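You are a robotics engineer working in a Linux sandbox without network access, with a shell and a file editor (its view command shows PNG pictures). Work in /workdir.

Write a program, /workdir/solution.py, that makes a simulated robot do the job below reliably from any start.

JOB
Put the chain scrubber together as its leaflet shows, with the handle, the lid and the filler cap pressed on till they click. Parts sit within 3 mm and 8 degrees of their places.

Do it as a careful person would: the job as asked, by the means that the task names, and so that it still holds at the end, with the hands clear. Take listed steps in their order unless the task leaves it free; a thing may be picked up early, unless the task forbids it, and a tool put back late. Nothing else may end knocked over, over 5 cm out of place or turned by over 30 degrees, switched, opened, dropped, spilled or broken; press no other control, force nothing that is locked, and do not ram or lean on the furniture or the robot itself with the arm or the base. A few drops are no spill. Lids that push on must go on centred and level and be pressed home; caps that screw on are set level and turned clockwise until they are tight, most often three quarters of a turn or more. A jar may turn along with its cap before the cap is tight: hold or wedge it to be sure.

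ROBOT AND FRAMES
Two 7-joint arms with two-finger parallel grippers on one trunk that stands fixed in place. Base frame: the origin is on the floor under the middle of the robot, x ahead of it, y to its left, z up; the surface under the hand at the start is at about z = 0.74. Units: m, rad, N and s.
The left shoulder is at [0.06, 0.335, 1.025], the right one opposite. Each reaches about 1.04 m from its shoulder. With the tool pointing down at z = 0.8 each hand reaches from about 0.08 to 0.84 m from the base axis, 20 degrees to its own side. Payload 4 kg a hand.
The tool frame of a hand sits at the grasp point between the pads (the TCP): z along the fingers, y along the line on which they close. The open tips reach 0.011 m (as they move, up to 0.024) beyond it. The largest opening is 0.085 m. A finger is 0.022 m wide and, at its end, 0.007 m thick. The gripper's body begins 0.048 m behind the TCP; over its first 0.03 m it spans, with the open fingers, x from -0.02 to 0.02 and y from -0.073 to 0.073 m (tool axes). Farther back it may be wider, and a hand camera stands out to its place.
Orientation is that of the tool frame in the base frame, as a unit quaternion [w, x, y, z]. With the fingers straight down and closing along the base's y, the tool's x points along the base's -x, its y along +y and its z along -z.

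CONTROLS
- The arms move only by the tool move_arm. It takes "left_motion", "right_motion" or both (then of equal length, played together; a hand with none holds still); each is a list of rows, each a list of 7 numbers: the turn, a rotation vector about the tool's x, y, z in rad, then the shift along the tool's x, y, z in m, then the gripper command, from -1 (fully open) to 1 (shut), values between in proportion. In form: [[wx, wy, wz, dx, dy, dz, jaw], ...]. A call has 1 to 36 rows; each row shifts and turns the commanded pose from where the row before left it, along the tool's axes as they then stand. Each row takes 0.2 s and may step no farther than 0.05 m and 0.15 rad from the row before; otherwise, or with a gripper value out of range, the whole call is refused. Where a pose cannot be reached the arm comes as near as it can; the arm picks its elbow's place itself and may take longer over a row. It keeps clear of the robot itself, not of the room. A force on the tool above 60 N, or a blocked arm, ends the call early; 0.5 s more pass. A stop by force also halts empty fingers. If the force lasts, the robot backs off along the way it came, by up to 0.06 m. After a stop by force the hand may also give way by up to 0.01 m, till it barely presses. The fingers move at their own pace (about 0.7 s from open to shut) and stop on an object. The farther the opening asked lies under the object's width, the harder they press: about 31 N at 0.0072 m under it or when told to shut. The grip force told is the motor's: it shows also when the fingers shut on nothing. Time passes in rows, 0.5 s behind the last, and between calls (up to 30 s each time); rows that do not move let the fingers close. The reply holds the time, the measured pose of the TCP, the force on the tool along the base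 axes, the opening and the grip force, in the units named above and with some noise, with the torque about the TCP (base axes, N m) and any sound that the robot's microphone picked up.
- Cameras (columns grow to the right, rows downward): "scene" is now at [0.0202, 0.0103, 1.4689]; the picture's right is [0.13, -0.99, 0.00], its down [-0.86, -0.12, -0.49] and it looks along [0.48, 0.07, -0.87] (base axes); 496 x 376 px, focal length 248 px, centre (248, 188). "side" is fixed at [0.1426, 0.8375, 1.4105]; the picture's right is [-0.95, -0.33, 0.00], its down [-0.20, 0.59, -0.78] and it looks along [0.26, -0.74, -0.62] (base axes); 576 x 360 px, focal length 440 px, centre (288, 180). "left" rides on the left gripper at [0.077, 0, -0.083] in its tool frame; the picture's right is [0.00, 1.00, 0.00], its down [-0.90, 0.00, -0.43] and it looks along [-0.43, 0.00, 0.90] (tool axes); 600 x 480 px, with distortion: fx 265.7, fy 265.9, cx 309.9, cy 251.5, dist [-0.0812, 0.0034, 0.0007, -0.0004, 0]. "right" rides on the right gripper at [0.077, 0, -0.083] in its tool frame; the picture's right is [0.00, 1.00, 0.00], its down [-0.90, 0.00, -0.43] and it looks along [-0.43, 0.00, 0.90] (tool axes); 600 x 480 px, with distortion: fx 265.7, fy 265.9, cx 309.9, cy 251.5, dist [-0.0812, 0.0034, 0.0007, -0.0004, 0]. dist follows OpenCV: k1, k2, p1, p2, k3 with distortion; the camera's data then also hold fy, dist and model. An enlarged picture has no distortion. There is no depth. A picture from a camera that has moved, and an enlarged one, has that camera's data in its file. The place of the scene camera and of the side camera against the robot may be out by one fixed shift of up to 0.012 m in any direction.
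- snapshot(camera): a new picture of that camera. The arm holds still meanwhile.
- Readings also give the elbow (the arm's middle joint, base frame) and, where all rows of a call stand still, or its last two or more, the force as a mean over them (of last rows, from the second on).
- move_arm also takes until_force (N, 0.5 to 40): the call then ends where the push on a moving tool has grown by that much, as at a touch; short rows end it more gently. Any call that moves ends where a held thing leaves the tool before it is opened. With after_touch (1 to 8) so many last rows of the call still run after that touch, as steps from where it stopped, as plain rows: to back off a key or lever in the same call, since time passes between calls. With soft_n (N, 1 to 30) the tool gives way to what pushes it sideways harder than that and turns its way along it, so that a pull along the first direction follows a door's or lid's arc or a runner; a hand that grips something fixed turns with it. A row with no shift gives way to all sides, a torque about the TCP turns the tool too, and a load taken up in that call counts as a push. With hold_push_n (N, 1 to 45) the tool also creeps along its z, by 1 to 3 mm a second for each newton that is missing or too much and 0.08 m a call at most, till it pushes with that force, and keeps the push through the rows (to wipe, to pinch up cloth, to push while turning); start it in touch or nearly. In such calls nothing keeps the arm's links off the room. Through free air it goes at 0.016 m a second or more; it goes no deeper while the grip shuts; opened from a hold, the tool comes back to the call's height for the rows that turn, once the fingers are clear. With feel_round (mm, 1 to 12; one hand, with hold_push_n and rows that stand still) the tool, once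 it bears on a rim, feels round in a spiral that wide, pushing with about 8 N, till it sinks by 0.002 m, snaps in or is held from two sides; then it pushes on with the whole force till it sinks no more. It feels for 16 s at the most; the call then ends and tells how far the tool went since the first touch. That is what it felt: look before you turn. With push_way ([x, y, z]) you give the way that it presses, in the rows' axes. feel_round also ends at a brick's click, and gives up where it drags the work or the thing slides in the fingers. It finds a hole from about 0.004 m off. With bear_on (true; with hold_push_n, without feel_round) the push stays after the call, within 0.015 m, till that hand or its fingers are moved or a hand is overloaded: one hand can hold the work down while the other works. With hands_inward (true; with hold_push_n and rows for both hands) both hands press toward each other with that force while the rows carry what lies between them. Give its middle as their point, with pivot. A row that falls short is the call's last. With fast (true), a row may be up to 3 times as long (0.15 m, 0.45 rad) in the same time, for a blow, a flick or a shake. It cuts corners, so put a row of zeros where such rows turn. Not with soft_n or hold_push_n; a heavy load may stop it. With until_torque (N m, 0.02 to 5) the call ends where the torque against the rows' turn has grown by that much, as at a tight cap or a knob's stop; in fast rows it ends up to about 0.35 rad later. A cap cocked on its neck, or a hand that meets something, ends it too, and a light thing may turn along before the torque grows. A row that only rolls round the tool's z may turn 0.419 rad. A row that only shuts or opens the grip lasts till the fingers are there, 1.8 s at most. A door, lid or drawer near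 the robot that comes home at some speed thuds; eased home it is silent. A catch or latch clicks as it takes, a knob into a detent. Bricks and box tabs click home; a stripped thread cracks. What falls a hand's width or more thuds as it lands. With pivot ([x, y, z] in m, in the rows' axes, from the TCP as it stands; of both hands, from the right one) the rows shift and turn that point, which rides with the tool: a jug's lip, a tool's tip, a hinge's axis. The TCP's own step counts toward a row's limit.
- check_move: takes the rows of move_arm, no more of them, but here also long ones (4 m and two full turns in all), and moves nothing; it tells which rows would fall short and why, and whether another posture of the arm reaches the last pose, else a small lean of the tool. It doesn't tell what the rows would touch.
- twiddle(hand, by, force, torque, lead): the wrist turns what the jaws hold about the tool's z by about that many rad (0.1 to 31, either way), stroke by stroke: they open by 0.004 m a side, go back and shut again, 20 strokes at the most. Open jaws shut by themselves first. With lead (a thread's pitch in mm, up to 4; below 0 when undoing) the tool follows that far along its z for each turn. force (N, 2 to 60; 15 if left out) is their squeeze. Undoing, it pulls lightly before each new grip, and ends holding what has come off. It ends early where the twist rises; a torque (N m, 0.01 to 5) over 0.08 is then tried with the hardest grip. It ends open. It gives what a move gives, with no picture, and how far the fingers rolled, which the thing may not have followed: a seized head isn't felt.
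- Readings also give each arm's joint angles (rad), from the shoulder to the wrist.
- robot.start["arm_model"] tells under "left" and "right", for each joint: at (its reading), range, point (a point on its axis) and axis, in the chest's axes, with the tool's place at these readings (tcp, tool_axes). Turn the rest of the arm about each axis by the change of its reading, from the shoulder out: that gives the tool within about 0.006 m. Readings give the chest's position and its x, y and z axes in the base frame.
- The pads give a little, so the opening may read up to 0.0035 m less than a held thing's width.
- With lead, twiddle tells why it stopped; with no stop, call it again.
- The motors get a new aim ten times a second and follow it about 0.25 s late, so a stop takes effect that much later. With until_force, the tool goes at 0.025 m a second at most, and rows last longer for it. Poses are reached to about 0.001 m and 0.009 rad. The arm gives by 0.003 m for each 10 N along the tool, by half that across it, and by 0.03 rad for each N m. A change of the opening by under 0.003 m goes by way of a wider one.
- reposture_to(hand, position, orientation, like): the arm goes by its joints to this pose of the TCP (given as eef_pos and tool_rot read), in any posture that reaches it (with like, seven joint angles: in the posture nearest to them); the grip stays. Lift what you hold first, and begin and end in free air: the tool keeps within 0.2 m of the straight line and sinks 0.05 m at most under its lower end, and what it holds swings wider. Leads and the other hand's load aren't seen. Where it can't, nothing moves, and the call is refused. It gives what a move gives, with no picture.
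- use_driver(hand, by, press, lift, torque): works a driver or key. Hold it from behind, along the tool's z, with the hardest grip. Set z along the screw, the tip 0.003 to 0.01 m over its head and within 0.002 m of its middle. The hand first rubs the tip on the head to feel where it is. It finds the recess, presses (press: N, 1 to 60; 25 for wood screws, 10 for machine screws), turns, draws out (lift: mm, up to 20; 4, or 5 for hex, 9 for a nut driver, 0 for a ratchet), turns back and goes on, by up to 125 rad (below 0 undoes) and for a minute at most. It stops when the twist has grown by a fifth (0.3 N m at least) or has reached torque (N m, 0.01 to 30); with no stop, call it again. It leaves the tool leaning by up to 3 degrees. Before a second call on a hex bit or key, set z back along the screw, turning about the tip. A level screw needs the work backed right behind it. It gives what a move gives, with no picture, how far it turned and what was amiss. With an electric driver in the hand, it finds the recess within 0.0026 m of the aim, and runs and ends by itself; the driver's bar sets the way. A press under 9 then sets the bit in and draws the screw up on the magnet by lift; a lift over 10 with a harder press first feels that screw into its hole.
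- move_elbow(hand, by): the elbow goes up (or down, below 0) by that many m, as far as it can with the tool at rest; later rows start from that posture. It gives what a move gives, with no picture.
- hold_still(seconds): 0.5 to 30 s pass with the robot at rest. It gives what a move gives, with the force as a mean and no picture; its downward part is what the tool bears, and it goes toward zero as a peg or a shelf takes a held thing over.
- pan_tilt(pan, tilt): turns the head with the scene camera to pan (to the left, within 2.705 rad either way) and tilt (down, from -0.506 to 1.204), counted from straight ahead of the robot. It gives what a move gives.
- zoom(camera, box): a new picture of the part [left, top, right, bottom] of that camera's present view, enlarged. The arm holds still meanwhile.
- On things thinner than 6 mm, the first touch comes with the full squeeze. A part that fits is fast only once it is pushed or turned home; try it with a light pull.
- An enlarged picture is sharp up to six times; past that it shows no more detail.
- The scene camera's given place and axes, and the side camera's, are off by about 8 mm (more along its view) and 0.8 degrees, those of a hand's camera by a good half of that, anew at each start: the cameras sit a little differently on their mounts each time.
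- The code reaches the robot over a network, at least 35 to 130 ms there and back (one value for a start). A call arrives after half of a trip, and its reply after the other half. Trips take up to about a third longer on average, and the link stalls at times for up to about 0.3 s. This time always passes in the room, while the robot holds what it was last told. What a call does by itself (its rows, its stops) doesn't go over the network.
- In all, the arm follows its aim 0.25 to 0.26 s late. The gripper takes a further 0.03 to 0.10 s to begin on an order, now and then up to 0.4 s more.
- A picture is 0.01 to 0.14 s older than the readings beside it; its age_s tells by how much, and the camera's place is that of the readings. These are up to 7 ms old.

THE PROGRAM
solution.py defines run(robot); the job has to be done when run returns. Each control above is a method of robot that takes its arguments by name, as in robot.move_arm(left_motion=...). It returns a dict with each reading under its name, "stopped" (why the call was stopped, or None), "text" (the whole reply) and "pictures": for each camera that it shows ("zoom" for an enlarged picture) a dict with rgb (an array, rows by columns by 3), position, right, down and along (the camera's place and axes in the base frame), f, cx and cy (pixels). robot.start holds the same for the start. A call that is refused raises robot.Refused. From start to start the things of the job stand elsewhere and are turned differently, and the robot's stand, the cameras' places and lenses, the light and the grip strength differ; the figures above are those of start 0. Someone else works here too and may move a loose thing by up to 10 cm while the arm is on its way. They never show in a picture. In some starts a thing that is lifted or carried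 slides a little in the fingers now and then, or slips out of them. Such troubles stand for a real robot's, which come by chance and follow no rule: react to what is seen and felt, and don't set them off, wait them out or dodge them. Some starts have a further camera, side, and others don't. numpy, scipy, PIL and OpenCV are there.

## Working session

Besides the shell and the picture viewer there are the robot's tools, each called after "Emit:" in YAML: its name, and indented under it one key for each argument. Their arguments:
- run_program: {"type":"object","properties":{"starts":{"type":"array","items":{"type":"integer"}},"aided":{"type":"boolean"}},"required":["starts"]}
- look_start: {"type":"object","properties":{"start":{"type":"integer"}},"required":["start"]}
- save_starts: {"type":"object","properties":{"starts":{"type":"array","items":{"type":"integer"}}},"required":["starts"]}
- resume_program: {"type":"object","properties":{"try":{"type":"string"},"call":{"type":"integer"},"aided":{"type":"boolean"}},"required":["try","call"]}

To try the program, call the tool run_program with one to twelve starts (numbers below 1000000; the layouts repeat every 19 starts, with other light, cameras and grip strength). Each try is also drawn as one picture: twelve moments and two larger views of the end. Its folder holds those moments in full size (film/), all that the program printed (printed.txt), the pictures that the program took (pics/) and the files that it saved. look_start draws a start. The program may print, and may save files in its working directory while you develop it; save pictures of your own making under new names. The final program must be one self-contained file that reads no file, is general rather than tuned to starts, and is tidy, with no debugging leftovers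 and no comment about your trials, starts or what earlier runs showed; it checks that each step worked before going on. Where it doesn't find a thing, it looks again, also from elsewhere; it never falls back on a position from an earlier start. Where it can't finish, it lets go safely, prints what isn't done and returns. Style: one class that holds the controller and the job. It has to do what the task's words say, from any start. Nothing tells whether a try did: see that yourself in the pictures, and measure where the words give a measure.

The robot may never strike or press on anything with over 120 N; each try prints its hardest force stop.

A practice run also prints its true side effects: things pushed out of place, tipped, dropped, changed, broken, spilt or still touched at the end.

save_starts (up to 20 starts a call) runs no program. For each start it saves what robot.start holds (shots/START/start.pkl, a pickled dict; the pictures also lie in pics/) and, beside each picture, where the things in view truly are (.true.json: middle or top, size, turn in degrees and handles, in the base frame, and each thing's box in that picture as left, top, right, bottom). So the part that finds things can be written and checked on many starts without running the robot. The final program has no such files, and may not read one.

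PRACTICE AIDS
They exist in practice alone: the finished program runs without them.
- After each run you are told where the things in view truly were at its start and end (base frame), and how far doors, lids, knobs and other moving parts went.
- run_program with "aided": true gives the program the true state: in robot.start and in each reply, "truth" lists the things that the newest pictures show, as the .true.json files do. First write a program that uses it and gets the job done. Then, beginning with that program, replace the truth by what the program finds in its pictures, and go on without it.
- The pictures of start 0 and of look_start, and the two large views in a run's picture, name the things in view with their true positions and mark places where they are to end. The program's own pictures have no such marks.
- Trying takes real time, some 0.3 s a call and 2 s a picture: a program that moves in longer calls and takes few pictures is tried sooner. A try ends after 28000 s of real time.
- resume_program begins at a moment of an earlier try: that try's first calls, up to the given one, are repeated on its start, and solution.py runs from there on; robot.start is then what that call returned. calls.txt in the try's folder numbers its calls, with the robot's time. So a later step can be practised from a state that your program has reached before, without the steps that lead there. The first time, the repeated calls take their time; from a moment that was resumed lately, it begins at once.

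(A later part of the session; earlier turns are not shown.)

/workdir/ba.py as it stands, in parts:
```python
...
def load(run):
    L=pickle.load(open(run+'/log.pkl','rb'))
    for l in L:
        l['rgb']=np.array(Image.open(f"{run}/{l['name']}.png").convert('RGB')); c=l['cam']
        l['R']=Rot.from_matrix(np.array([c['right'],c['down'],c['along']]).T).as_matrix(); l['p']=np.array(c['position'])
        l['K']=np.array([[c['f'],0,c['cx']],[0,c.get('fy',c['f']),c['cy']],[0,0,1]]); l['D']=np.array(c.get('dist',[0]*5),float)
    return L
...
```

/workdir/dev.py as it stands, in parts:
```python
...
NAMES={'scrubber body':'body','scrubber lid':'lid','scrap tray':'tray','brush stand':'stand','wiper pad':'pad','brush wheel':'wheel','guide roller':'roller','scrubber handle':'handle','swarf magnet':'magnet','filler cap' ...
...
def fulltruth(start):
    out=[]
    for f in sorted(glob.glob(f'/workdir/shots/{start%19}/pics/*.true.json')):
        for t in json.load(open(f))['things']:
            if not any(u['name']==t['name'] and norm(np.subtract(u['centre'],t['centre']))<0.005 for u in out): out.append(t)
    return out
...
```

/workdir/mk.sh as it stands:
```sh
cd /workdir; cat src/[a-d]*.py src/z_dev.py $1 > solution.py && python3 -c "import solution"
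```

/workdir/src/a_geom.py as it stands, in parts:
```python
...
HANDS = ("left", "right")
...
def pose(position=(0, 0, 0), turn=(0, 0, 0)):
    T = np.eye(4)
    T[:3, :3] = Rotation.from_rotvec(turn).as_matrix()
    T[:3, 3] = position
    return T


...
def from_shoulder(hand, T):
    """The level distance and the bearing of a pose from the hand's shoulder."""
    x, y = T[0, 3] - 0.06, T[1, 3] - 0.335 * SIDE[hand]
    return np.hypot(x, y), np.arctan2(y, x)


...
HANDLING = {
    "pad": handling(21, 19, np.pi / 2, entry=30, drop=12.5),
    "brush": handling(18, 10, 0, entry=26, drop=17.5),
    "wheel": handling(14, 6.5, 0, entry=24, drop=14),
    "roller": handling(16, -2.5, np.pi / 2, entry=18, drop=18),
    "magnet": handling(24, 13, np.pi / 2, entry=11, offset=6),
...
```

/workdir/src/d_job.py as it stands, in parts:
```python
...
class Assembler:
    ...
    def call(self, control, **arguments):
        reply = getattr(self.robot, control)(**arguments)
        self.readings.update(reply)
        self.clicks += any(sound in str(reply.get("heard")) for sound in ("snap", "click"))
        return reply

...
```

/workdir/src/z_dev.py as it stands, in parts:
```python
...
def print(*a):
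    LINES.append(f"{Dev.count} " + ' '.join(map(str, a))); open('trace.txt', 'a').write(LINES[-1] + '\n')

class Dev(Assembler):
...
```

```bash
cd /workdir && cat src/z_dev.py dev.py mont.py; ls runs
```

```text
import pickle, traceback, builtins
from PIL import Image
np.set_printoptions(suppress=True, linewidth=200)
NAMES = {'scrubber body': 'body', 'scrubber lid': 'lid', 'scrap tray': 'tray', 'brush stand': 'stand', 'wiper pad': 'pad', 'brush wheel': 'wheel', 'guide roller': 'roller', 'scrubber handle': 'handle', 'swarf magnet': 'magnet', 'filler cap': 'cap', 'side brush': 'brush'}
def middle_of(n):
    P = np.vstack(KINDS[n].solid); mid = (P.min(0) + P.max(0)) / 2
    if n == 'stand': mid[2] = 0.0145
    return mid
LINES = []
def print(*a):
    LINES.append(f"{Dev.count} " + ' '.join(map(str, a))); open('trace.txt', 'a').write(LINES[-1] + '\n')

class Dev(Assembler):
    count = 0; log = []; truth = []; known = {}
    def call(self, control, **a):
        r = super().call(control, **a); Dev.count += 1
        if r.get('truth') and r.get('pictures'): self.truth = r['truth']
        if r.get('pictures'): self.lastpic = list(r['pictures'].values())[0]
        if r.get('heard'): print('HEARD', r['heard'])
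        if r['stopped'] and 'as much as was asked' not in r['stopped']: print('STOP', r['stopped'])
        for h in HANDS:
            if norm(r.get(h + '_ft_force', 0)) > 12: print('FORCE', h, r[h + '_ft_force'])
        return r
    def versus(self, name, T):
        name = name.split()[-1]; ts = [t for t in self.truth if NAMES.get(t['name']) == name]; c = apply(T, middle_of(name))
        if not ts: return ''
        t = min(ts, key=lambda t: norm(c - t['centre'])); per = np.degrees(KINDS[name].period)
        return f"| {((c - t['centre']) / MM).round(1)} {(np.degrees(heading(T)) - t['yaw'] + per / 2) % per - per / 2 if per else 0:.1f} tilt {t['tilt']}"
    def note(self, what, view, thing, fits):
        o = [f"q{getattr(f, 'quality', getattr(f, 'score', 0)):.2f} d{((f.T[:3, 3] - thing.T[:3, 3]) / MM).round(1)}" + (f" {f.tint.round(2)}" if hasattr(f, 'tint') else '') for f in fits[:3]]
        print(what, thing.name, *o, self.versus(thing.name, fits[0].T if fits else thing.T))
        name = f"{self.count:03d}_{what}_{thing.name.split()[0]}"
        Image.fromarray(self.lastpic['rgb']).save(name + '.png')
        self.log.append(dict(name=name, kind=thing.name, view={k: v for k, v in vars(view).items() if k != 'rgb'}, T=fits[0].T if fits else thing.T, guess=thing.T, hidden=view.covers, truth=self.truth, body=self.body.T, in_hand=getattr(thing, 'in_hand', None)))
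    def take_stock(self, view):
        super().take_stock(view); name = f"{self.count:03d}_stock"
        if self.truth: self.call('snapshot', camera='scene')
        print('stock', *[f"{t.name} {t.score:.2f} {self.versus(t.name, t.T)};" for t in self.things if t.seat is None])
        Image.fromarray(view.rgb.astype(np.uint8)).save(name + '.png')
        self.log.append(dict(name=name, kind='stock', view={k: v for k, v in vars(view).items() if k not in ('rgb', 'wide')}, truth=self.truth, body=self.body.T))
    def trace(self, hand, what, ref):
        d = self.tool(hand)[:3, 3] - ref[:3, 3]
        print(f"  {what[:50]} d {(d / MM).round(1)} F {self.readings[hand + '_ft_force']} gap {self.gap(hand)} q7 {self.readings[hand + '_joint angles'][6]} ({wrist_angle(hand, self.tool(hand)):.2f}) t {self.readings['time_s']}")

def run(robot):
    d = Dev(robot)
    try: d.run()
    except Exception: builtins.print(traceback.format_exc()[-900:])
    pickle.dump(d.log, open('log.pkl', 'wb'))
    builtins.print('\n'.join([l[:130] for l in LINES if any(w in l for w in ('TROUBLE', 'STOP', 'ot done'))][:8]))
import glob, pickle, json, sys
from PIL import Image
for _f in sorted(glob.glob('/workdir/src/[a-c]*.py')): exec(compile(open(_f).read(),_f,'exec'))
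np.set_printoptions(suppress=True,linewidth=200)
def loadlog(run):
    L={}
    for l in pickle.load(open(run+'/log.pkl','rb')):
        l['cam']['rgb']=np.array(Image.open(f"{run}/{l['name']}.png").convert('RGB')); L[l['name']]=l
    return L
def draw(view,shape,T,hidden=(),im=None,col=(0,255,0)):
    if im is None: im=np.clip(view.rgb,0,255).astype(np.uint8).copy()
    P,N,_=outline(view,shape,T,hidden)
    for u in project(view,apply(T,P)): cv2.circle(im,(int(round(u[0]*8)),int(round(u[1]*8))),5,col,-1,cv2.LINE_AA,3)
    return im
def tile(ims,n,out,sc=1):
    ims=[cv2.resize(i,None,fx=sc,fy=sc,interpolation=cv2.INTER_AREA) for i in ims]
    h=max(i.shape[0] for i in ims);w=max(i.shape[1] for i in ims); W=np.zeros((h*((len(ims)+n-1)//n),w*n,3),np.uint8)
    for k,i in enumerate(ims): W[k//n*h:k//n*h+i.shape[0],k%n*w:k%n*w+i.shape[1]]=i
    Image.fromarray(W).save(out)

NAMES={'scrubber body':'body','scrubber lid':'lid','scrap tray':'tray','brush stand':'stand','wiper pad':'pad','brush wheel':'wheel','guide roller':'roller','scrubber handle':'handle','swarf magnet':'magnet','filler cap':'cap','side brush':'brush','leaflet':'leaflet'}
def report(name,S,truth):
    ts=[t for t in truth if NAMES.get(t['name'])==name]; o=[]
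    for s in S:
        if not ts: o.append(f'?{s.score:.2f}'); continue
        t=min(ts,key=lambda t:norm(s.T[:2,3]-t['centre'][:2])); d=(s.T[:2,3]-t['centre'][:2])*1e3; per=np.degrees(KINDS[name].period)
        dy=(np.degrees(heading(s.T))-t['yaw']+per/2)%per-per/2 if per else 0
        o.append(f"{'FALSE' if norm(d)>30 else ''}[{s.score:.2f} {d[0]:.0f},{d[1]:.0f},{dy:.0f}d]")
    return name+' '+' '.join(o)+(' MISSING' if len(S)<len(ts) else '')

def loadrun(run):
    L={}
    for l in pickle.load(open(run+'/log.pkl','rb')):
        l=SimpleNamespace(**l); l.run=run; L[l.name]=l
    return L
def getview(l):
    v=SimpleNamespace(**l.view); v.rgb=cv2.GaussianBlur(np.asarray(Image.open(f"{l.run}/{l.name}.png").convert('RGB'),np.float32),(0,0),1.0); return v
def bright(v,g=0.6): return (255*(np.clip(v.rgb,0,255)/255)**g).astype(np.uint8)

def fulltruth(start):
    out=[]
    for f in sorted(glob.glob(f'/workdir/shots/{start%19}/pics/*.true.json')):
        for t in json.load(open(f))['things']:
            if not any(u['name']==t['name'] and norm(np.subtract(u['centre'],t['centre']))<0.005 for u in out): out.append(t)
    return out
def surveys():
    for run in sorted(glob.glob('/workdir/runs/008_*'))+sorted(glob.glob('/workdir/runs/012_*')):
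        s=int(run.split('start')[1])
        if '008' in run: V={k:make_view(l['cam'],camera_pose(l['cam'])) for k,l in loadlog(run).items()}
        else: V={k:getview(l) for k,l in loadrun(run).items()}
        yield s,V['wide'],mosaic([V[f't{i}'] for i in range(6)]),fulltruth(s)
def true_pose(t):
    n = NAMES[t['name']]; P = np.vstack(KINDS[n].solid); mid = (P.min(0) + P.max(0)) / 2
    if n == 'stand': mid[2] = 0.0145
    return pose(t['centre'], (0, 0, np.radians(t['yaw']))) @ pose(-mid)
AREA=np.array(list(itertools.product(np.arange(0.3,0.5,0.01),np.arange(-0.25,0.45,0.01),[TABLE_Z])))
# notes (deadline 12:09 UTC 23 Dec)
Leaflet order: 1 body; 2 wiper pad (yellow, end compartment); 3 two side brushes on pins; 4 two brush wheels (slots); 5 guide roller (end slot);
6 magnet into side pocket; 7 handle into opposite socket (click); 8 lid (click; hole near the middle); 9 filler cap into lid hole (click)
mont.py out ncols scale files... makes a montage. shots/0..18 = saved starts with truth.
import sys
from PIL import Image, ImageDraw
out=sys.argv[1]; n=int(sys.argv[2]); sc=float(sys.argv[3]); fs=sys.argv[4:]
ims=[Image.open(f).convert('RGB') for f in fs]
ims=[i.resize((int(i.width*sc),int(i.height*sc)),Image.LANCZOS) for i in ims]
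w=max(i.width for i in ims);h=max(i.height for i in ims)
W=Image.new('RGB',(w*n,h*((len(ims)+n-1)//n)))
for k,i in enumerate(ims):
    ImageDraw.Draw(i).text((3,3),fs[k].split('/')[-1],fill=(255,0,255))
    W.paste(i,((k%n)*w,(k//n)*h))
W.save(out)
002_start11
003_start11
004_start11
005_start11
006_start11
007_start11
008_start1
008_start13
008_start17
008_start3
008_start5
008_start7
009_start1
010_start1
011_start1
012_start19
012_start21
012_start23
012_start25
012_start27
012_start28
012_start29
012_start31
012_start33
012_start34
012_start35
012_start37
013_start1
014_start1
015_start1
015_start2
015_start3
```

```bash
cd /workdir && cut -c1-170 runs/015_start2/trace.txt; echo ------; cut -c1-400 runs/015_start3/trace.txt; tail -8 runs/015_start3/calls.txt | cut -c1-300; ls runs/015_start3
```

```text
15 sight body q0.74 d[1.3 8.  0. ] [ 0.6  -0.22] | [ 1.3 -1.9  0. ] -0.4 tilt 0
16 calib body q0.91 d[1.1 0.  3.5] q0.76 d[ 0.7 -0.1  3.6] | [ 2.4 -1.9  3.5] -0.3 tilt 0
18 calib body q0.99 d[-2.7 -0.9  0.2] q0.91 d[-2.7 -0.9  0.2] | [-0.5 -2.7  0.2] -0.4 tilt 0
20 calib body q0.99 d[ 1.1 -0.  -0. ] q0.74 d[ 0.8 -0.1 -0.1] | [ 0.9  0.5 -0. ] -0.4 tilt 0
22 calib body q0.99 d[ 0.3 -0.5  0. ] q0.76 d[ 0.2 -0.5 -0.1] | [ 0.5 -0.2  0. ] 0.2 tilt 0
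24 calib body q0.99 d[-0.2  0.1 -0.2] q0.82 d[-0.2  0.1 -0.2] | [ 0.1  0.2 -0.2] -0.1 tilt 0
28 sight body q0.89 d[5.1 0.9 0. ] [ 0.65 -0.26] | [5.4 1.1 0. ] -0.5 tilt 0
29 calib body q1.00 d[ 0.   1.  -3.2] q0.74 d[-0.2  0.9 -3.2] | [ 5.3  2.  -3.2] -0.5 tilt 0
31 calib body q1.00 d[-3.1  2.3  0.1] q0.87 d[-3.1  2.3  0.2] | [0.8 4.  0.1] -0.6 tilt 0
33 calib body q0.99 d[ 0.5  0.  -0.1] q0.92 d[ 0.5  0.  -0. ] | [ 0.6 -0.1 -0.1] -0.5 tilt 0
35 calib body q0.99 d[0.5 0.4 0.1] q0.81 d[0.6 0.5 0.1] | [0.7 0.2 0.1] -0.1 tilt 0
37 calib body q0.99 d[ 0.1  0.2 -0. ] q0.85 d[ 0.1  0.2 -0.1] | [ 0.3  0.3 -0. ] -0.5 tilt 0
47 stock body 0.94 | [0.3 0.2 0. ] -0.5 tilt 0; pad 0.93 | [0.5 0.5 0. ] 1.3 tilt 0; brush 0.88 | [-0.3 -0.2  0. ] 0.0 tilt 0; brush 0.67 | [-0.9 -0.1  0. ] 0.0 tilt 0; w
47 plan pad 0.99 left
49 sight pad q0.94 d[-0.4 -0.3  0. ] [-0.71  0.1 ] | [0.1 0.1 0. ] 0.7 tilt 0
51 measure pad q1.00 d[0.  0.3 0. ] | [0.1 0.5 0. ] 0.4 tilt 0
56   gripped d [-0.5 -0.4  0.4] F [-0.2, 0.3, 1.7] gap 0.0208 q7 0.096 (0.10) t 101.9
58 held pad q1.00 d[ 0.2 -0.1 -0.4] | [-0.2  0.3 -0.2] 0.2 tilt 0
60 measure body q0.98 d[ 0.2 -0.2  0. ] | [ 0.5 -0.   0. ] -0.1 tilt 0
61 held pad q1.00 d[0.1 0.  0.2] | [-0.3  0.  -0.3] 0.2 tilt 0
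65   lowered d [ 0.8 -0.1 12.3] F [-0.2, 0.2, -0.3] gap 0.0208 q7 -0.787 (-0.89) t 115.1
69 measure body q0.98 d[-0.1  0.1  0. ] | [0.5 0.1 0. ] -0.2 tilt 0
70 seated pad q1.00 d[ 0.7 -1.3 -0.5] | [ 0.2  0.3 -0.5] -0.2 tilt 0
70 plan brush 0.07 left
72 sight brush q0.92 d[ 0.1 -0.1  0. ] [ 0.21 -0.07] | [-0.2 -0.2  0. ] 0.0 tilt 0
74 measure brush q0.00 d[-0.7 -0.5  0. ] | [-48.9  39.2   0. ] 0.0 tilt 0
74 TROUBLE the brush is not under the hand
84 stock body 0.94 | [0.5 0.1 0. ] -0.2 tilt 0; brush 0.80 | [0.1 0.4 0. ] 0.0 tilt 0; brush 0.76 | [-1.  -0.2  0. ] 0.0 tilt 0; wheel 0.66 | [-0.3  0.3  0. ] -0.7 tilt 9
84 plan brush 0.75 left
86 sight brush q0.92 d[-0.1 -0.  -0. ] [ 0.19 -0.06] | [0.1 0.4 0. ] 0.0 tilt 0
88 measure brush q0.72 d[ 0.3 -0.3  0. ] | [0.4 0.  0. ] 0.0 tilt 0
93   gripped d [-1.  -1.   0.2] F [-0.1, -0.9, 0.9] gap 0.0178 q7 -0.084 (-0.23) t 152.0
95 held brush q0.87 d[-0.1 -0.1 -1. ] | [-0.4 -0.2 -1.2] 0.0 tilt 0
97 measure body q0.98 d[-0.  -0.2  0. ] | [ 0.4 -0.1  0. ] -0.1 tilt 0
98 held brush q0.85 d[-0. -0.  0.] | [ 0.5  0.  -1. ] 0.0 tilt 0
102   lowered d [-0.3 -0.1 17.9] F [-0.3, -0.2, 0.3] gap 0.0178 q7 -0.321 (-0.39) t 163.6
106 measure body q0.99 d[-0.3  0.3  0. ] | [0.1 0.2 0. ] 0.0 tilt 0
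107 seated brush q0.86 d[ 0.3 -0.2  0.9] | [0.4 0.4 0.9] 0.0 tilt 0
107 plan brush 0.01 left
109 sight brush q0.92 d[ 0.8 -0.4  0. ] [ 0.18 -0.06] | [-0.3 -0.5  0. ] 0.0 tilt 0
111 measure brush q0.71 d[0.6 0.3 0. ] | [ 0.3 -0.3  0. ] 0.0 tilt 0
116   gripped d [-0.  -0.5  0.5] F [-0.3, 0.0, -0.3] gap 0.0184 q7 -0.85 (-0.92) t 180.2
118 held brush q0.87 d[-0.1 -0.1 -0.7] | [ 0.5 -0.1 -0.4] 0.0 tilt 0
120 measure body q0.97 d[-0.1 -0.5  0. ] | [ 0.  -0.3  0. ] 0.0 tilt 0
121 held brush q0.86 d[-0.  -0.1  0. ] | [ 0.7 -0.1  0.2] 0.0 tilt 0
125   lowered d [-1.2 -0.2 25.3] F [-0.6, -0.1, 0.5] gap 0.0184 q7 -0.806 (-0.96) t 191.7
128 measure body q0.98 d[0.  0.2 0. ] | [ 0.  -0.2  0. ] 0.0 tilt 0
129 held brush q0.86 d[-0.1 -0.1 -0.2] | [ 0.1  0.2 -0.7] 0.0 tilt 1
133   lowered d [-0.6 -0.8 16.4] F [1.0, 0.5, -0.2] gap 0.0184 q7 -0.803 (-0.96) t 202.1
137 measure body q0.98 d[-0.6 -0.5  0. ] | [0.4 0.4 0. ] -0.1 tilt 0
138 seated brush q1.00 d[1.1 0.5 2.7] | [1.3 0.1 2.7] 0.0 tilt 0
138 plan wheel 0.28 left
140 sight wheel q0.60 d[-0.1 -0.   0. ] [-0.72  0.44] q0.54 d[ 2.8 68.   0. ] [-0.74  0.46] | [-0.4  0.3  0. ] 0.3 tilt 90
142 measure wheel q0.70 d[-0.3  0.1  0. ] | [-0.7  0.4  0. ] 0.3 tilt 90
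147   gripped d [-0.5 -0.1 -0.3] F [-0.1, 0.4, -0.1] gap 0.014 q7 1.285 (1.49) t 220.7
149 held wheel q0.69 d[-0.2  0.1 -0.2] | [-0.8 -0.3  0.2] 0.1 tilt 90
151 measure body q0.92 d[-0.2  0.1  0. ] | [0.2 0.5 0. ] -0.1 tilt 0
152 held wheel q0.84 d[-0.1  0.1 -0.1] | [-0.5  0.1 -0.2] -0.4 tilt 90
156   lowered d [-0.4 -0.1 14.1] F [0.2, -0.1, 0.6] gap 0.014 q7 0.452 (0.58) t 232.8
160 measure body q0.95 d[-0.4  0.1  0. ] | [-0.2 -0.4  0. ] -0.1 tilt 0
161 seated wheel q0.69 d[-0.1  0.3 -0.4] | [ 0.2 -0.2 -0.4] -0.0 tilt 90
161 plan wheel 0.35 left
163 sight wheel q0.62 d[-0.3  0.4  0. ] [-0.75  0.47] | [0.4 0.3 0. ] 0.5 tilt 90
165 measure wheel q0.70 d[-0.3 -0.1  0. ] | [0.2 0.2 0. ] 0.1 tilt 90
170   gripped d [-0.4  0.7  0.1] F [-0.1, -0.3, 0.0] gap 0.0141 q7 1.485 (1.67) t 249.4
172 held wheel q0.78 d[-0.1  0.2  0.2] | [-0.6 -0.3  0.2] -0.2 tilt 90
174 measure body q0.92 d[-0.2 -0.2  0. ] | [-0.4 -0.6  0. ] -0.1 tilt 0
175 held wheel q0.80 d[-0.1  0.   0. ] | [-0.3 -0.5  0.1] -0.4 tilt 90
179   lowered d [-0.9 -0.1 13.6] F [0.1, 0.8, -0.5] gap 0.0141 q7 0.417 (0.53) t 261.9
183 measure body q0.96 d[-0.2  0.2  0. ] | [-0.6  0.5  0. ] 0.6 tilt 0
184 seated wheel q0.70 d[-0.   0.5 -0. ] | [ 0.3  0.3 -0. ] -0.3 tilt 90
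184 plan roller 1.58 left
186 sight roller q0.56 d[-0.2  0.   0. ] [ 0.14 -0.05] | [ 0.2 -0.7  0. ] 0.5 tilt 90
188 measure roller q0.72 d[-0.1  0.3  0. ] | [ 0.1 -0.4  0. ] 0.6 tilt 90
193   gripped d [ 0.4  0.6 -0.5] F [-0.7, 0.0, 1.4] gap 0.0156 q7 -0.11 (-0.23) t 279.1
195 held roller q0.36 d[-0.  -0.1  0.1] | [ 0.4 -0.3  0.4] 0.5 tilt 90
197 measure body q0.96 d[-0.3 -0.4  0. ] | [-0.9  0.1  0. ] 0.5 tilt 0
198 held roller q0.43 d[-0.1 -0.1 -0.1] | [-0.3 -0.1  0.3] -0.2 tilt 90
202   lowered d [ 0.5 -0.3 17.2] F [-0.9, 0.9, 1.0] gap 0.0156 q7 -0.909 (-1.07) t 290.4
206 measure body q0.97 d[0.4 0.2 0. ] | [-0.5  0.3  0. ] 0.6 tilt 0
207 seated roller q0.77 d[-0.  -0.4 -0.3] | [-0.1 -0.  -0.3] 0.5 tilt 90
207 plan magnet 21.38 left
209 sight magnet | [-0.7 -0.4  0. ] -0.7 tilt 0
209 TROUBLE the magnet is not where it was
219 stock body 0.94 | [-0.5  0.3  0. ] 0.6 tilt 0; handle 0.89 | [-1.  -0.3  0.3] -0.4 tilt 0; lid 0.90 | [-0.4 -0.3  0.5] 0.2 tilt 0; cap 0.77 | [-1.  -0.   0.5] 0.0 til
219 TROUBLE the magnet is not to be seen
227 stock body 0.94 | [-0.5  0.3  0. ] 0.6 tilt 0; handle 0.89 | [-1.  -0.3  0.3] -0.4 tilt 0; lid 0.90 | [-0.4 -0.3  0.5] 0.2 tilt 0; cap 0.77 | [-1.   0.   0.5] 0.0 til
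227 TROUBLE the magnet is not to be seen
235 stock body 0.94 | [-0.5  0.3  0. ] 0.6 tilt 0; handle 0.89 | [-0.9 -0.3  0.3] -0.4 tilt 0; lid 0.89 | [-0.4 -0.2  0.5] 0.2 tilt 0; cap 0.78 | [-1.  -0.   0.5] 0.0 til
------
16 sight body q0.86 d[-11.9  -6.5   0. ] [ 0.67 -0.28] | [0.6 3.1 0. ] -0.3 tilt 0
17 calib body q0.98 d[0.  0.6 1.1] q0.90 d[0.  0.6 1.2] | [0.8 3.7 1. ] -0.3 tilt 0
19 calib body q0.91 d[ 1.5 -3.7  0.2] q0.77 d[ 1.6 -3.7  0.3] | [4.4 0.4 0.2] -0.3 tilt 0
21 calib body q0.99 d[ 1.  -1.4 -0.4] q0.82 d[ 1.  -1.4 -0.4] | [ 1.2 -0.3 -0.4] -0.5 tilt 0
23 calib body q0.99 d[ 0.2 -0.9  0. ] q0.85 d[ 0.2 -0.9  0. ] | [ 0.7 -0.1  0. ] 1.2 tilt 0
25 calib body q0.99 d[-0.1  0.  -0.3] q0.84 d[-0.1  0.  -0.4] | [ 0.2  0.3 -0.3] 0.4 tilt 0
29 sight body q0.75 d[-3.7  1.7  0. ] [ 0.68 -0.27] | [-3.4  2.   0. ] 0.3 tilt 0
30 calib body q0.97 d[ 0.7  1.  -3.8] q0.70 d[ 0.6  0.7 -3.7] | [-2.7  2.8 -3.8] 0.3 tilt 0
32 calib body q0.91 d[ 0.4 -2.5 -0. ] q0.69 d[ 0.5 -2.6  0.1] | [-2.1 -1.6 -0. ] 0.3 tilt 0
34 calib body q0.96 d[ 0.2 -0.  -0.1] q0.88 d[ 0.3 -0.1 -0. ] | [ 0.1 -0.1 -0.1] 0.3 tilt 0
36 calib body q0.97 d[ 0.3 -0.5 -0.4] q0.89 d[ 0.4 -0.1 -0.3] | [ 0.3 -0.3 -0.4] 0.2 tilt 0
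38 calib body q0.98 d[-0.4  0.6  0.1] q0.81 d[-0.4  0.6  0.1] | [-0.2  0.5  0.1] 0.4 tilt 0
48 stock body 0.95 | [0.2 0.2 0. ] 0.1 tilt 0; pad 0.92 | [-0.4  0.2  0. ] 0.5 tilt 0; brush 0.84 | [-0.3  0.5  0. ] 0.0 tilt 0; brush 0.84 | [-1.5  0.1  0. ] 0.0 tilt 0; wheel 0.68 | [-0.9 -0.2  0. ] -1.1 tilt 90; wheel 0.67 | [-1.2 -0.2  0. ] -0.1 tilt 90; roller 0.61 | [-0.5 -0.1  0. ] 0.3 tilt 90; magnet 0.89 | [-1.3 -1.   0. ] -0.5 tilt 0; handle 0.88 | [-0.5 -1.   0.2] -179.8 tilt 0; lid 0.9
48 plan pad 1.28 right
50 sight pad q0.92 d[0.1 0.1 0. ] [-0.71  0.1 ] | [-0.3  0.3  0. ] -0.1 tilt 0
52 measure pad q1.00 d[0.3 0.3 0. ] | [0.1 0.6 0. ] -0.2 tilt 0
57   gripped d [ 0.4 -0.9  0.4] F [0.9, 0.3, 0.9] gap 0.0211 q7 -0.194 (-1.31) t 108.3
59 held pad q1.00 d[-0.1  0.  -0.2] | [-0.3 -0.6 -0.1] -0.3 tilt 0
61 measure body q0.98 d[ 0.  -0.2  0. ] | [ 0.2 -0.   0. ] 0.1 tilt 0
62 held pad q1.00 d[-0.1 -0.1  0.1] | [-0.3  0.2 -0. ] -0.1 tilt 0
66   lowered d [ 0.9 -0.5 12.6] F [-0.1, -0.4, -0.6] gap 0.021 q7 1.398 (-0.04) t 121.9
70 measure body q0.98 d[ 0.1 -0.   0. ] | [ 0.3 -0.   0. ] 0.1 tilt 0
71 seated pad q1.00 d[ 0.1  0.2 -1.8] | [-0.6 -0.9 -1.8] -0.3 tilt 0
71 plan brush 0.06 right
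73 sight brush q0.91 d[ 0.2 -0.2  0. ] [ 0.2  -0.06] | [-0.1  0.3  0. ] 0.0 tilt 0
74 TROUBLE the right hand did not arrive (out of reach)
70 126.3 s zoom
71 126.6 s zoom
72 130.8 s move_arm
73 130.9 s zoom
74 132.8 s move_arm
75 133.8 s move_arm
76 141.6 s move_arm
77 144.7 s move_arm
016_sight_body.png
017_calib_body.png
019_calib_body.png
021_calib_body.png
023_calib_body.png
025_calib_body.png
029_sight_body.png
030_calib_body.png
032_calib_body.png
034_calib_body.png
036_calib_body.png
038_calib_body.png
047_stock.png
050_sight_pad.png
052_measure_pad.png
059_held_pad.png
061_measure_body.png
062_held_pad.png
070_measure_body.png
071_seated_pad.png
073_sight_brush.png
calls.txt
film
film.png
log.pkl
pics
printed.txt
solution.py
trace.txt
```

View /workdir/runs/015_start3/film.png

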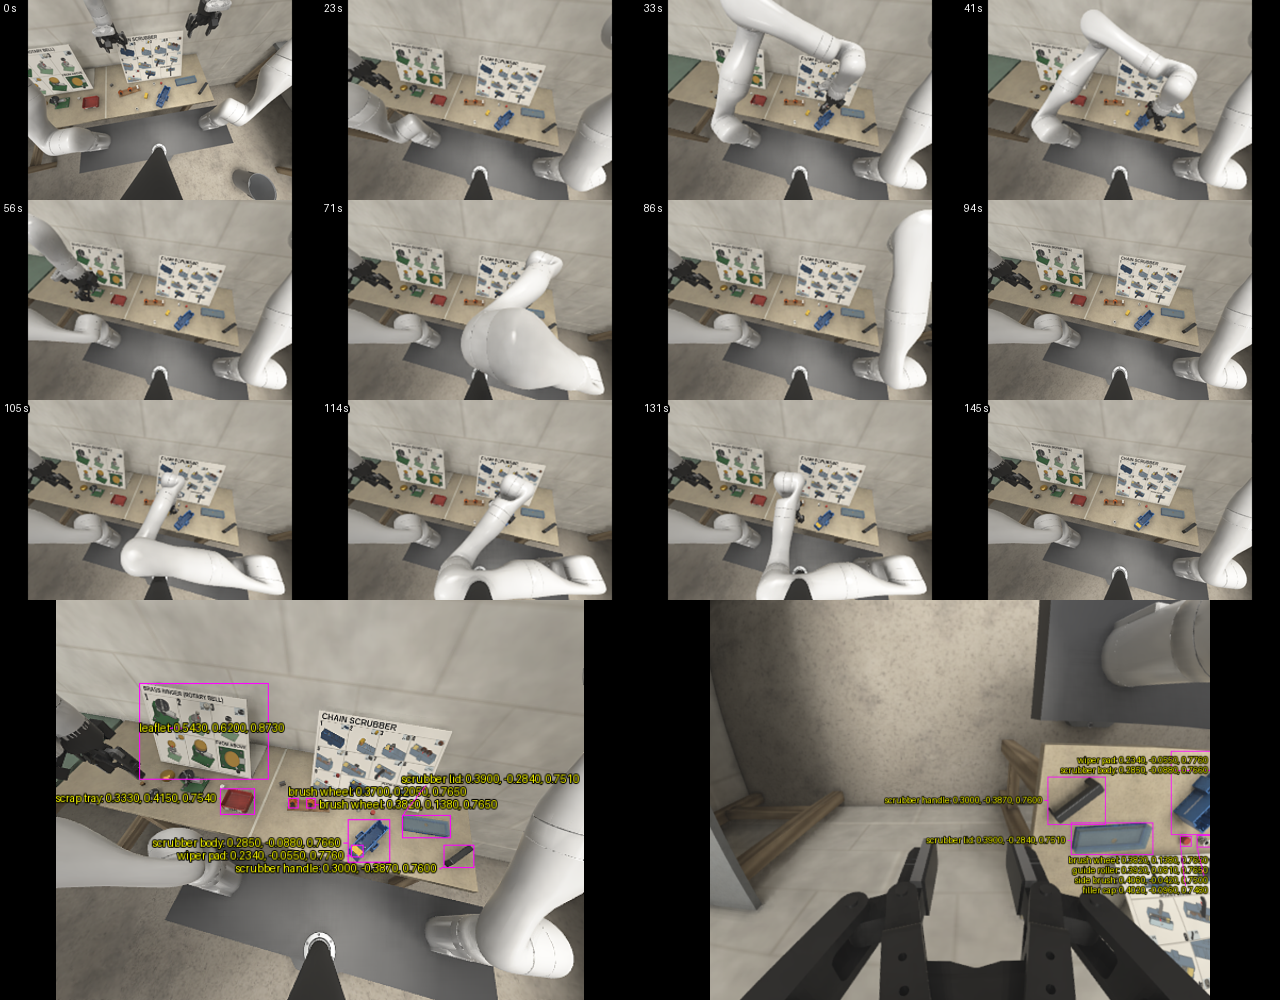

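```bash
cd /workdir && python3 -c "
import pickle,numpy as np
for s in range(19):
    d=pickle.load(open(f'shots/{s}/start.pkl','rb'))
    print(s,d['left_eef_pos'],d['left_joint angles'],d['right_eef_pos'],d['right_joint angles'])
d=pickle.load(open(f'shots/0/start.pkl','rb'))
print(d.keys())
import pprint; pprint.pprint(d['arm_model'],width=200)
"
```

```text
0 [0.5186, 0.5031, 0.995] [0.091, 0.536, 0.749, 1.428, -0.367, 1.321, -2.464] [0.3762, -0.0098, 1.0402] [0.754, 0.349, -0.049, 1.449, 0.017, 1.344, 2.337]
1 [0.5262, 0.3731, 1.0084] [0.476, 0.511, 0.916, 1.482, -0.408, 1.349, -2.674] [0.3756, -0.0221, 1.0101] [0.717, 0.349, -0.079, 1.55, 0.031, 1.243, 2.342]
2 [0.5449, 0.3519, 0.996] [0.496, 0.564, 0.908, 1.447, -0.447, 1.347, -2.707] [0.4541, -0.0725, 1.0271] [0.344, 0.431, -0.358, 1.398, 0.152, 1.339, 2.435]
3 [0.5239, 0.1448, 0.992] [-0.005, 0.583, -0.661, 1.361, 0.356, 1.316, 2.473] [0.4578, -0.2926, 1.0789] [-0.757, 0.557, -1.429, 1.484, 0.552, 1.569, 2.496]
4 [0.4883, 0.5722, 1.0142] [-0.131, 0.503, 0.635, 1.375, -0.297, 1.358, -2.372] [0.3754, -0.0212, 1.0269] [0.709, 0.339, -0.091, 1.508, 0.035, 1.293, 2.337]
5 [0.5141, 0.1768, 1.007] [-0.096, 0.529, -0.693, 1.405, 0.339, 1.328, 2.531] [0.4904, -0.2349, 1.0388] [-0.463, 0.555, -1.133, 1.461, 0.503, 1.44, 2.466]
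6 [0.4394, 0.5533, 1.0989] [-0.073, 0.337, 0.682, 1.342, -0.209, 1.536, -2.407] [0.3721, 0.0536, 0.9687] [0.866, 0.503, -0.03, 1.445, 0.016, 1.194, 2.244]
7 [0.4982, 0.3809, 1.011] [0.499, 0.438, 0.922, 1.571, -0.358, 1.311, -2.672] [0.4548, -0.0669, 1.0715] [0.387, 0.417, -0.316, 1.271, 0.127, 1.475, 2.45]
8 [0.5593, 0.5034, 0.9968] [0.166, 0.688, 0.972, 1.278, -0.557, 1.452, -2.386] [0.3761, 0.0008, 0.9994] [0.764, 0.394, -0.058, 1.515, 0.024, 1.232, 2.316]
9 [0.4306, 0.3324, 1.0594] [2.126, -0.733, 1.342, 1.676, 0.712, 1.642, 2.344] [0.5257, -0.1376, 0.998] [0.026, 0.581, -0.635, 1.333, 0.34, 1.335, 2.48]
10 [0.5007, 0.3039, 1.0032] [-0.639, 0.62, -1.178, 1.539, 0.579, 1.372, 2.552] [0.5331, -0.106, 1.0132] [0.143, 0.6, -0.552, 1.222, 0.305, 1.401, 2.475]
11 [0.4568, 0.2947, 1.0561] [-0.737, 0.485, -1.274, 1.55, 0.466, 1.45, 2.581] [0.5094, -0.1894, 1.0148] [-0.225, 0.559, -0.885, 1.415, 0.431, 1.37, 2.471]
12 [0.4913, 0.3896, 1.0197] [0.321, 0.361, 0.653, 1.564, -0.225, 1.292, -2.779] [0.5244, -0.1423, 1.0308] [0.01, 0.557, -0.658, 1.269, 0.333, 1.424, 2.498]
13 [0.4581, 0.4279, 1.0876] [0.047, 0.237, 0.384, 1.464, -0.089, 1.457, -2.805] [0.4554, -0.065, 1.0814] [0.463, 0.407, -0.202, 1.239, 0.08, 1.503, 2.487]
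14 [0.4697, 0.2732, 1.0437] [-0.597, 0.473, -1.126, 1.534, 0.431, 1.407, 2.585] [0.4485, -0.1011, 1.0978] [0.26, 0.363, -0.414, 1.278, 0.143, 1.531, 2.487]
15 [0.4765, 0.4285, 1.0034] [0.236, 0.36, 0.658, 1.625, -0.229, 1.237, -2.676] [0.3763, -0.0052, 1.029] [0.794, 0.361, -0.002, 1.466, 0.0, 1.312, 2.346]
16 [0.4793, 0.2566, 1.0331] [-0.169, 0.335, -0.471, 1.536, 0.155, 1.309, 2.82] [0.4442, -0.1183, 1.0809] [0.182, 0.344, -0.468, 1.367, 0.154, 1.466, 2.501]
17 [0.4708, 0.2715, 1.088] [-0.126, 0.269, -0.358, 1.428, 0.094, 1.463, 2.911] [0.531, -0.115, 1.0132] [0.119, 0.588, -0.562, 1.246, 0.305, 1.391, 2.484]
18 [0.4481, 0.1026, 1.0837] [0.227, 0.368, -0.457, 1.321, 0.161, 1.487, 2.471] [0.4802, -0.3247, 0.9999] [-0.712, 0.546, -1.136, 1.614, 0.51, 1.311, 2.639]
dict_keys(['stopped', 'text', 'time_s', 'left_eef_pos', 'left_tool_rot', 'left_ft_force', 'left_wrist_torque', 'left_finger_gap', 'left_gripper_force', 'left_joint angles', 'left_elbow', 'right_eef_pos', 'right_tool_rot', 'right_ft_force', 'right_wrist_torque', 'right_finger_gap', 'right_gripper_force', 'right_joint angles', 'right_elbow', 'chest position', 'chest axes', 'head pan, tilt', 'pictures', 'arm_model'])
{'left': {'at': [0.09076, 0.53494, 0.7484, 1.42785, -0.36617, 1.32087, -2.46406],
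          'axis': [[0.0, 0.0, -1.0], [0.0906, 0.9959, 0.0], [0.5078, -0.0462, 0.8603], [-0.5166, 0.7828, 0.3469], [0.7548, 0.6076, -0.2472], [-0.6271, 0.7789, 0.0], [0.0001, 0.0001, -1.0]],
          'point': [[0.06, 0.33, -0.1284], [0.0605, 0.3354, 0.0], [0.1679, 0.332, 0.181], [0.278, 0.3173, 0.3598], [0.4386, 0.4389, 0.306], [0.5187, 0.5032, 0.2798], [0.5188, 0.503, 0.1124]],
          'range': [[-3.05433, 3.05433], [-2.19911, 2.19911], [-3.05433, 3.05433], [0.03491, 2.53073], [-3.05433, 3.05433], [-2.04204, 2.04204], [-3.05433, 3.05433]],
          'slides': [False, False, False, False, False, False, False],
          'tcp': [0.5188, 0.503, -0.0297],
          'tool_axes': [[-1.0, -0.0003, -0.0001], [-0.0003, 1.0, 0.0001], [0.0001, 0.0001, -1.0]]},
 'right': {'at': [0.75451, 0.34959, -0.04922, 1.4481, 0.01728, 1.34408, 2.33734],
           'axis': [[0.0, 0.0, 1.0], [-0.6849, 0.7286, 0.0], [-0.2496, -0.2346, -0.9395], [-0.7178, 0.696, 0.0169], [-0.6756, -0.7022, 0.2247], [-0.7206, 0.6933, 0.0], [-0.0001, -0.0001, 1.0]],
           'point': [[0.06, -0.33, -0.1284],
                     [0.0637, -0.3339, 0.0],
                     [0.1206, -0.2892, 0.1976],
                     [0.1685, -0.2354, 0.3954],
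                     [0.3047, -0.0846, 0.3487],
                     [0.3762, -0.0101, 0.3249],
                     [0.3761, -0.01, 0.1574]],
           'range': [[-3.05433, 3.05433], [-2.19911, 2.19911], [-3.05433, 3.05433], [0.03491, 2.53073], [-3.05433, 3.05433], [-2.04204, 2.04204], [-3.05433, 3.05433]],
           'slides': [False, False, False, False, False, False, False],
           'tcp': [0.3761, -0.0099, 0.0154],
           'tool_axes': [[-1.0, -0.0005, -0.0001], [-0.0005, 1.0, 0.0001], [0.0001, 0.0001, -1.0]]}}
```

```bash
cd /workdir && cat > x1.py <<'EOF'

def run(robot):
    d = Dev.__new__(Dev); d.robot = robot; d.readings = dict(robot.start); d.clicks = 0
    P = builtins.print
    def show(w):
        P(w, d.readings['time_s'], *[(d.readings[h + '_eef_pos'], d.readings[h + '_joint angles'], d.readings[h + '_elbow']) for h in HANDS])
    show('start')
    r = d.call('move_elbow', hand='right', by=0.3); P(r['text'][:300]); show('elbow')
    r = d.call('move_elbow', hand='right', by=0.3); P(r['text'][:300]); show('elbow')
    r = d.call('reposture_to', hand='right', position=[0.3, -0.0, 0.95], orientation=[0, 0, 1, 0], like=[0.9, 0.3, 0, 1.8, 0, 1, 2.2]); P(r['text'][:300]); show('rep')
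    r = d.call('reposture_to', hand='right', position=[0.3, -0.0, 0.95], orientation=[0, 1, 0, 0], like=[0.9, 0.3, 0, 1.8, 0, 1, -1]); show('rep')
    r = robot.check_move(right_motion=[[0, 0, 0, -0.1, 0.33, 0.15, -1]]); P({k: v for k, v in r.items() if k != 'pictures'})
    r = robot.check_move(right_motion=[[0, 0, 0, 0, 0, 0.1, -1]]); P({k: v for k, v in r.items() if k != 'pictures'})
EOF
sh mk.sh x1.py; python3 - <<'EOF'
exec(open('/workdir/dev.py').read())
for s in range(19):
    o=[]
    for t in fulltruth(s):
        n=NAMES.get(t['name'])
        if n in HANDLING or n=='body':
            T=pose(t['centre']); r=[from_shoulder(h,T)[0] for h in HANDS]
            if min(r)<0.29 or min(r)>0.55: o.append(f"{n} {np.round(t['centre'][:2],2)} {np.round(r,2)}")
    b=[t for t in fulltruth(s) if t['name']=='scrubber body'][0]
    print(s,np.round(b['centre'][:2],2),b['yaw'],*o)
EOF
```

```text
0 [0.36 0.03] 180.0 magnet [0.32 0.39] [0.27 0.77] handle [ 0.32 -0.24] [0.63 0.28]
1 [ 0.4  -0.04] 7.0
2 [0.42 0.08] -70.0 brush [0.34 0.3 ] [0.28 0.69]
3 [ 0.28 -0.09] -34.0 brush [0.23 0.1 ] [0.29 0.47] handle [ 0.3  -0.39] [0.76 0.25]
4 [0.47 0.11] -94.0 magnet [0.33 0.36] [0.27 0.74]
5 [ 0.46 -0.05] 120.0 magnet [0.62 0.21] [0.58 0.78]
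6 [0.36 0.13] -92.0 pad [0.3  0.33] [0.24 0.71] magnet [0.3  0.42] [0.26 0.79] handle [ 0.26 -0.13] [0.5  0.29]
7 [0.32 0.02] -160.0 wheel [0.32 0.34] [0.26 0.73] wheel [0.33 0.28] [0.28 0.67] lid [ 0.31 -0.21] [0.6  0.28]
8 [0.3  0.12] 170.0 brush [0.25 0.38] [0.19 0.73] pad [0.32 0.22] [0.28 0.62]
9 [0.36 0.07] 66.0 magnet [0.62 0.38] [0.56 0.9 ]
10 [ 0.33 -0.01] -68.0 brush [0.3  0.39] [0.25 0.77]
11 [0.42 0.1 ] -164.0 pad [0.32 0.25] [0.28 0.64]
12 [0.37 0.02] -174.0 brush [0.3 0.4] [0.25 0.78] cap [ 0.27 -0.18] [0.55 0.27]
13 [0.43 0.12] -99.0 magnet [0.34 0.38] [0.29 0.77]
14 [0.4 0. ] -18.0
15 [0.36 0.1 ] 65.0 brush [0.34 0.31] [0.28 0.71]
16 [ 0.4  -0.04] 169.0 handle [ 0.64 -0.26] [0.83 0.59]
17 [0.4  0.12] -95.0 pad [0.64 0.36] [0.59 0.91] magnet [0.61 0.41] [0.55 0.92]
18 [ 0.35 -0.18] 104.0 handle [ 0.3  -0.38] [0.75 0.25] cap [ 0.25 -0.24] [0.61 0.21]
```

Emit:
resume_program:
  try: "015_start3"
  call: 73
  aided: true

```text
start 3: the program ran to its end; ended at 152 s after 6 calls; force stops 0; side effects: none; picture: runs/016_start3/film.png
truly, at the start (base frame, m): scrubber body middle [0.285, -0.088, 0.766], turned -34.0 degrees; brush wheel middle [0.37, 0.205, 0.765], turned -80.0 degrees; brush wheel middle [0.382, 0.138, 0.765], turned -80.0 degrees; guide roller middle [0.392, 0.081, 0.765], turned -80.0 degrees; side brush middle [0.23, 0.103, 0.75], turned -7.0 degrees; side brush middle [0.406, -0.042, 0.75], turned 111.0 degrees; wiper pad middle [0.316, 0.029, 0.754], turned 70.0 degrees; swarf magnet middle [0.45, 0.274, 0.751], turned -54.0 degrees; scrubber handle middle [0.3, -0.387, 0.76], turned -137.0 degrees; scrubber lid middle [0.39, -0.284, 0.751], turned 93.0 degrees; filler cap middle [0.402, -0.096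, 0.748], turned 148.0 degrees; leaflet middle [0.542, -0.054, 0.873], turned -91.0 degrees; brush stand middle [0.38, 0.147, 0.754], turned -80.0 degrees; scrap tray middle [0.333, 0.415, 0.754], turned -90.0 degrees
truly, at the end (base frame, m): scrubber body middle [0.285, -0.088, 0.766], turned -34.0 degrees; brush wheel middle [0.37, 0.205, 0.765], turned -80.0 degrees; brush wheel middle [0.382, 0.138, 0.765], turned -80.0 degrees; guide roller middle [0.392, 0.081, 0.765], turned -80.0 degrees; side brush middle [0.23, 0.103, 0.75], turned -7.0 degrees; side brush middle [0.406, -0.042, 0.75], turned 111.0 degrees; wiper pad middle [0.234, -0.055, 0.776], turned 147.0 degrees; swarf magnet middle [0.45, 0.274, 0.751], turned -54.0 degrees; scrubber handle middle [0.3, -0.387, 0.76], turned -137.0 degrees; scrubber lid middle [0.39, -0.284, 0.751], turned 93.0 degrees; filler cap middle [0.402, -0.096, 0.748], turned 148.0 degrees; brush stand middle [0.38, 0.147, 0.754], turned -80.0 degrees; leaflet middle [0.542, -0.054, 0.873], turned -91.0 degrees; new gear middle [0.383, 0.505, 0.746], turned -90.0 degrees; scrap tray middle [0.333, 0.415, 0.754], turned -90.0 degrees; leaflet middle [0.543, 0.62, 0.873], turned -90.0 degrees
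}, {'name': 'leaflet', 'centre': [0.543, 0.62, 0.873], 'size': [0.42, 0.193, 0.265], 'yaw': -90.0, 'tilt': 0, 'foot_top_z': [0.74, 1.005]}]}
{'stopped': None, 'text': 'every row is in reach', 'every row is in reach': '', 'truth': [{'name': 'scrubber body', 'centre': [0.285, -0.088, 0.766], 'size': [0.15, 0.077, 0.052], 'yaw': -34.0, 'tilt': 0, 'foot_top_z': [0.74, 0.792]}, {'name': 'brush wheel', 'centre': [0.37, 0.205, 0.765], 'size': [0.034, 0.034, 0.039], 'yaw': -80.0, 'tilt': 90, 'foot_top_z': [0.745, 0.785]}, {'name': 'brush wheel', 'centre': [0.382, 0.138, 0.765], 'size': [0.034, 0.034, 0.039], 'yaw': -80.0, 'tilt': 90, 'foot_top_z': [0.745, 0.785]}, {'name': 'guide roller', 'centre': [0.392, 0.081, 0.765], 'size': [0.016, 0.016, 0.039], 'yaw': -80.0, 'tilt': 90, 'foot_top_z': [0.756, 0.774]}, {'name': 'side brush', 'centre': [0.23, 0.103, 0.75], 'size': [0.018, 0.018, 0.02], 'yaw': -7.0, 'tilt': 0, 'foot_top_z': [0.74, 0.76]}, {'name': 'side brush', 'centre': [0.406, -0.042, 0.75], 'size': [0.018, 0.018, 0.02], 'yaw': 111.0, 'tilt': 0, 'foot_top_z': [0.74, 0.76]}, {'name': 'wiper pad', 'centre': [0.234, -0.055, 0.776], 'size': [0.021, 0.037, 0.028], 'yaw': 147.0, 'tilt': 0, 'foot_top_z': [0.762, 0.79]}, {'name': 'swarf magnet', 'centre': [0.45, 0.274, 0.751], 'size': [0.024, 0.01, 0.022], 'yaw': -54.0, 'tilt': 0, 'foot_top_z': [0.74, 0.762]}, {'name': 'scrubber handle', 'centre': [0.3, -0.387, 0.76], 'size': [0.02, 0.098, 0.041], 'yaw': -137.0, 'tilt': 0, 'foot_top_z': [0.74, 0.781]}, {'name': 'scrubber lid', 'centre': [0.39, -0.284, 0.751], 'size': [0.157, 0.053, 0.023], 'yaw': 93.0, 'tilt': 0, 'foot_top_z': [0.74, 0.763]}, {'name': 'filler cap', 'centre': [0.402, -0.096, 0.748], 'size': [0.018, 0.018, 0.017], 'yaw': 148.0, 'tilt': 0, 'foot_top_z': [0.74, 0.757]},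 {'name': 'brush stand', 'centre': [0.38, 0.147, 0.754], 'size': [0.16, 0.048, 0.029], 'yaw': -80.0, 'tilt': 0, 'foot_top_z': [0.74, 0.769]}, {'name': 'leaflet', 'centre': [0.542, -0.054, 0.873], 'size': [0.42, 0.193, 0.265], 'yaw': -91.0, 'tilt': 0, 'foot_top_z': [0.74, 1.005]}, {'name': 'new gear', 'centre': [0.383, 0.505, 0.746], 'size': [0.017, 0.016, 0.012], 'yaw': -90.0, 'tilt': 0, 'foot_top_z': [0.74, 0.752]}, {'name': 'scrap tray', 'centre': [0.333, 0.415, 0.754], 'size': [0.1, 0.08, 0.028], 'yaw': -90.0, 'tilt': 0, 'foot_top_z': [0.74, 0.768]}, {'name': 'leaflet', 'centre': [0.543, 0.62, 0.873], 'size': [0.42, 0.193, 0.265], 'yaw': -90.0, 'tilt': 0, 'foot_top_z': [0.74, 1.005]}]}
```

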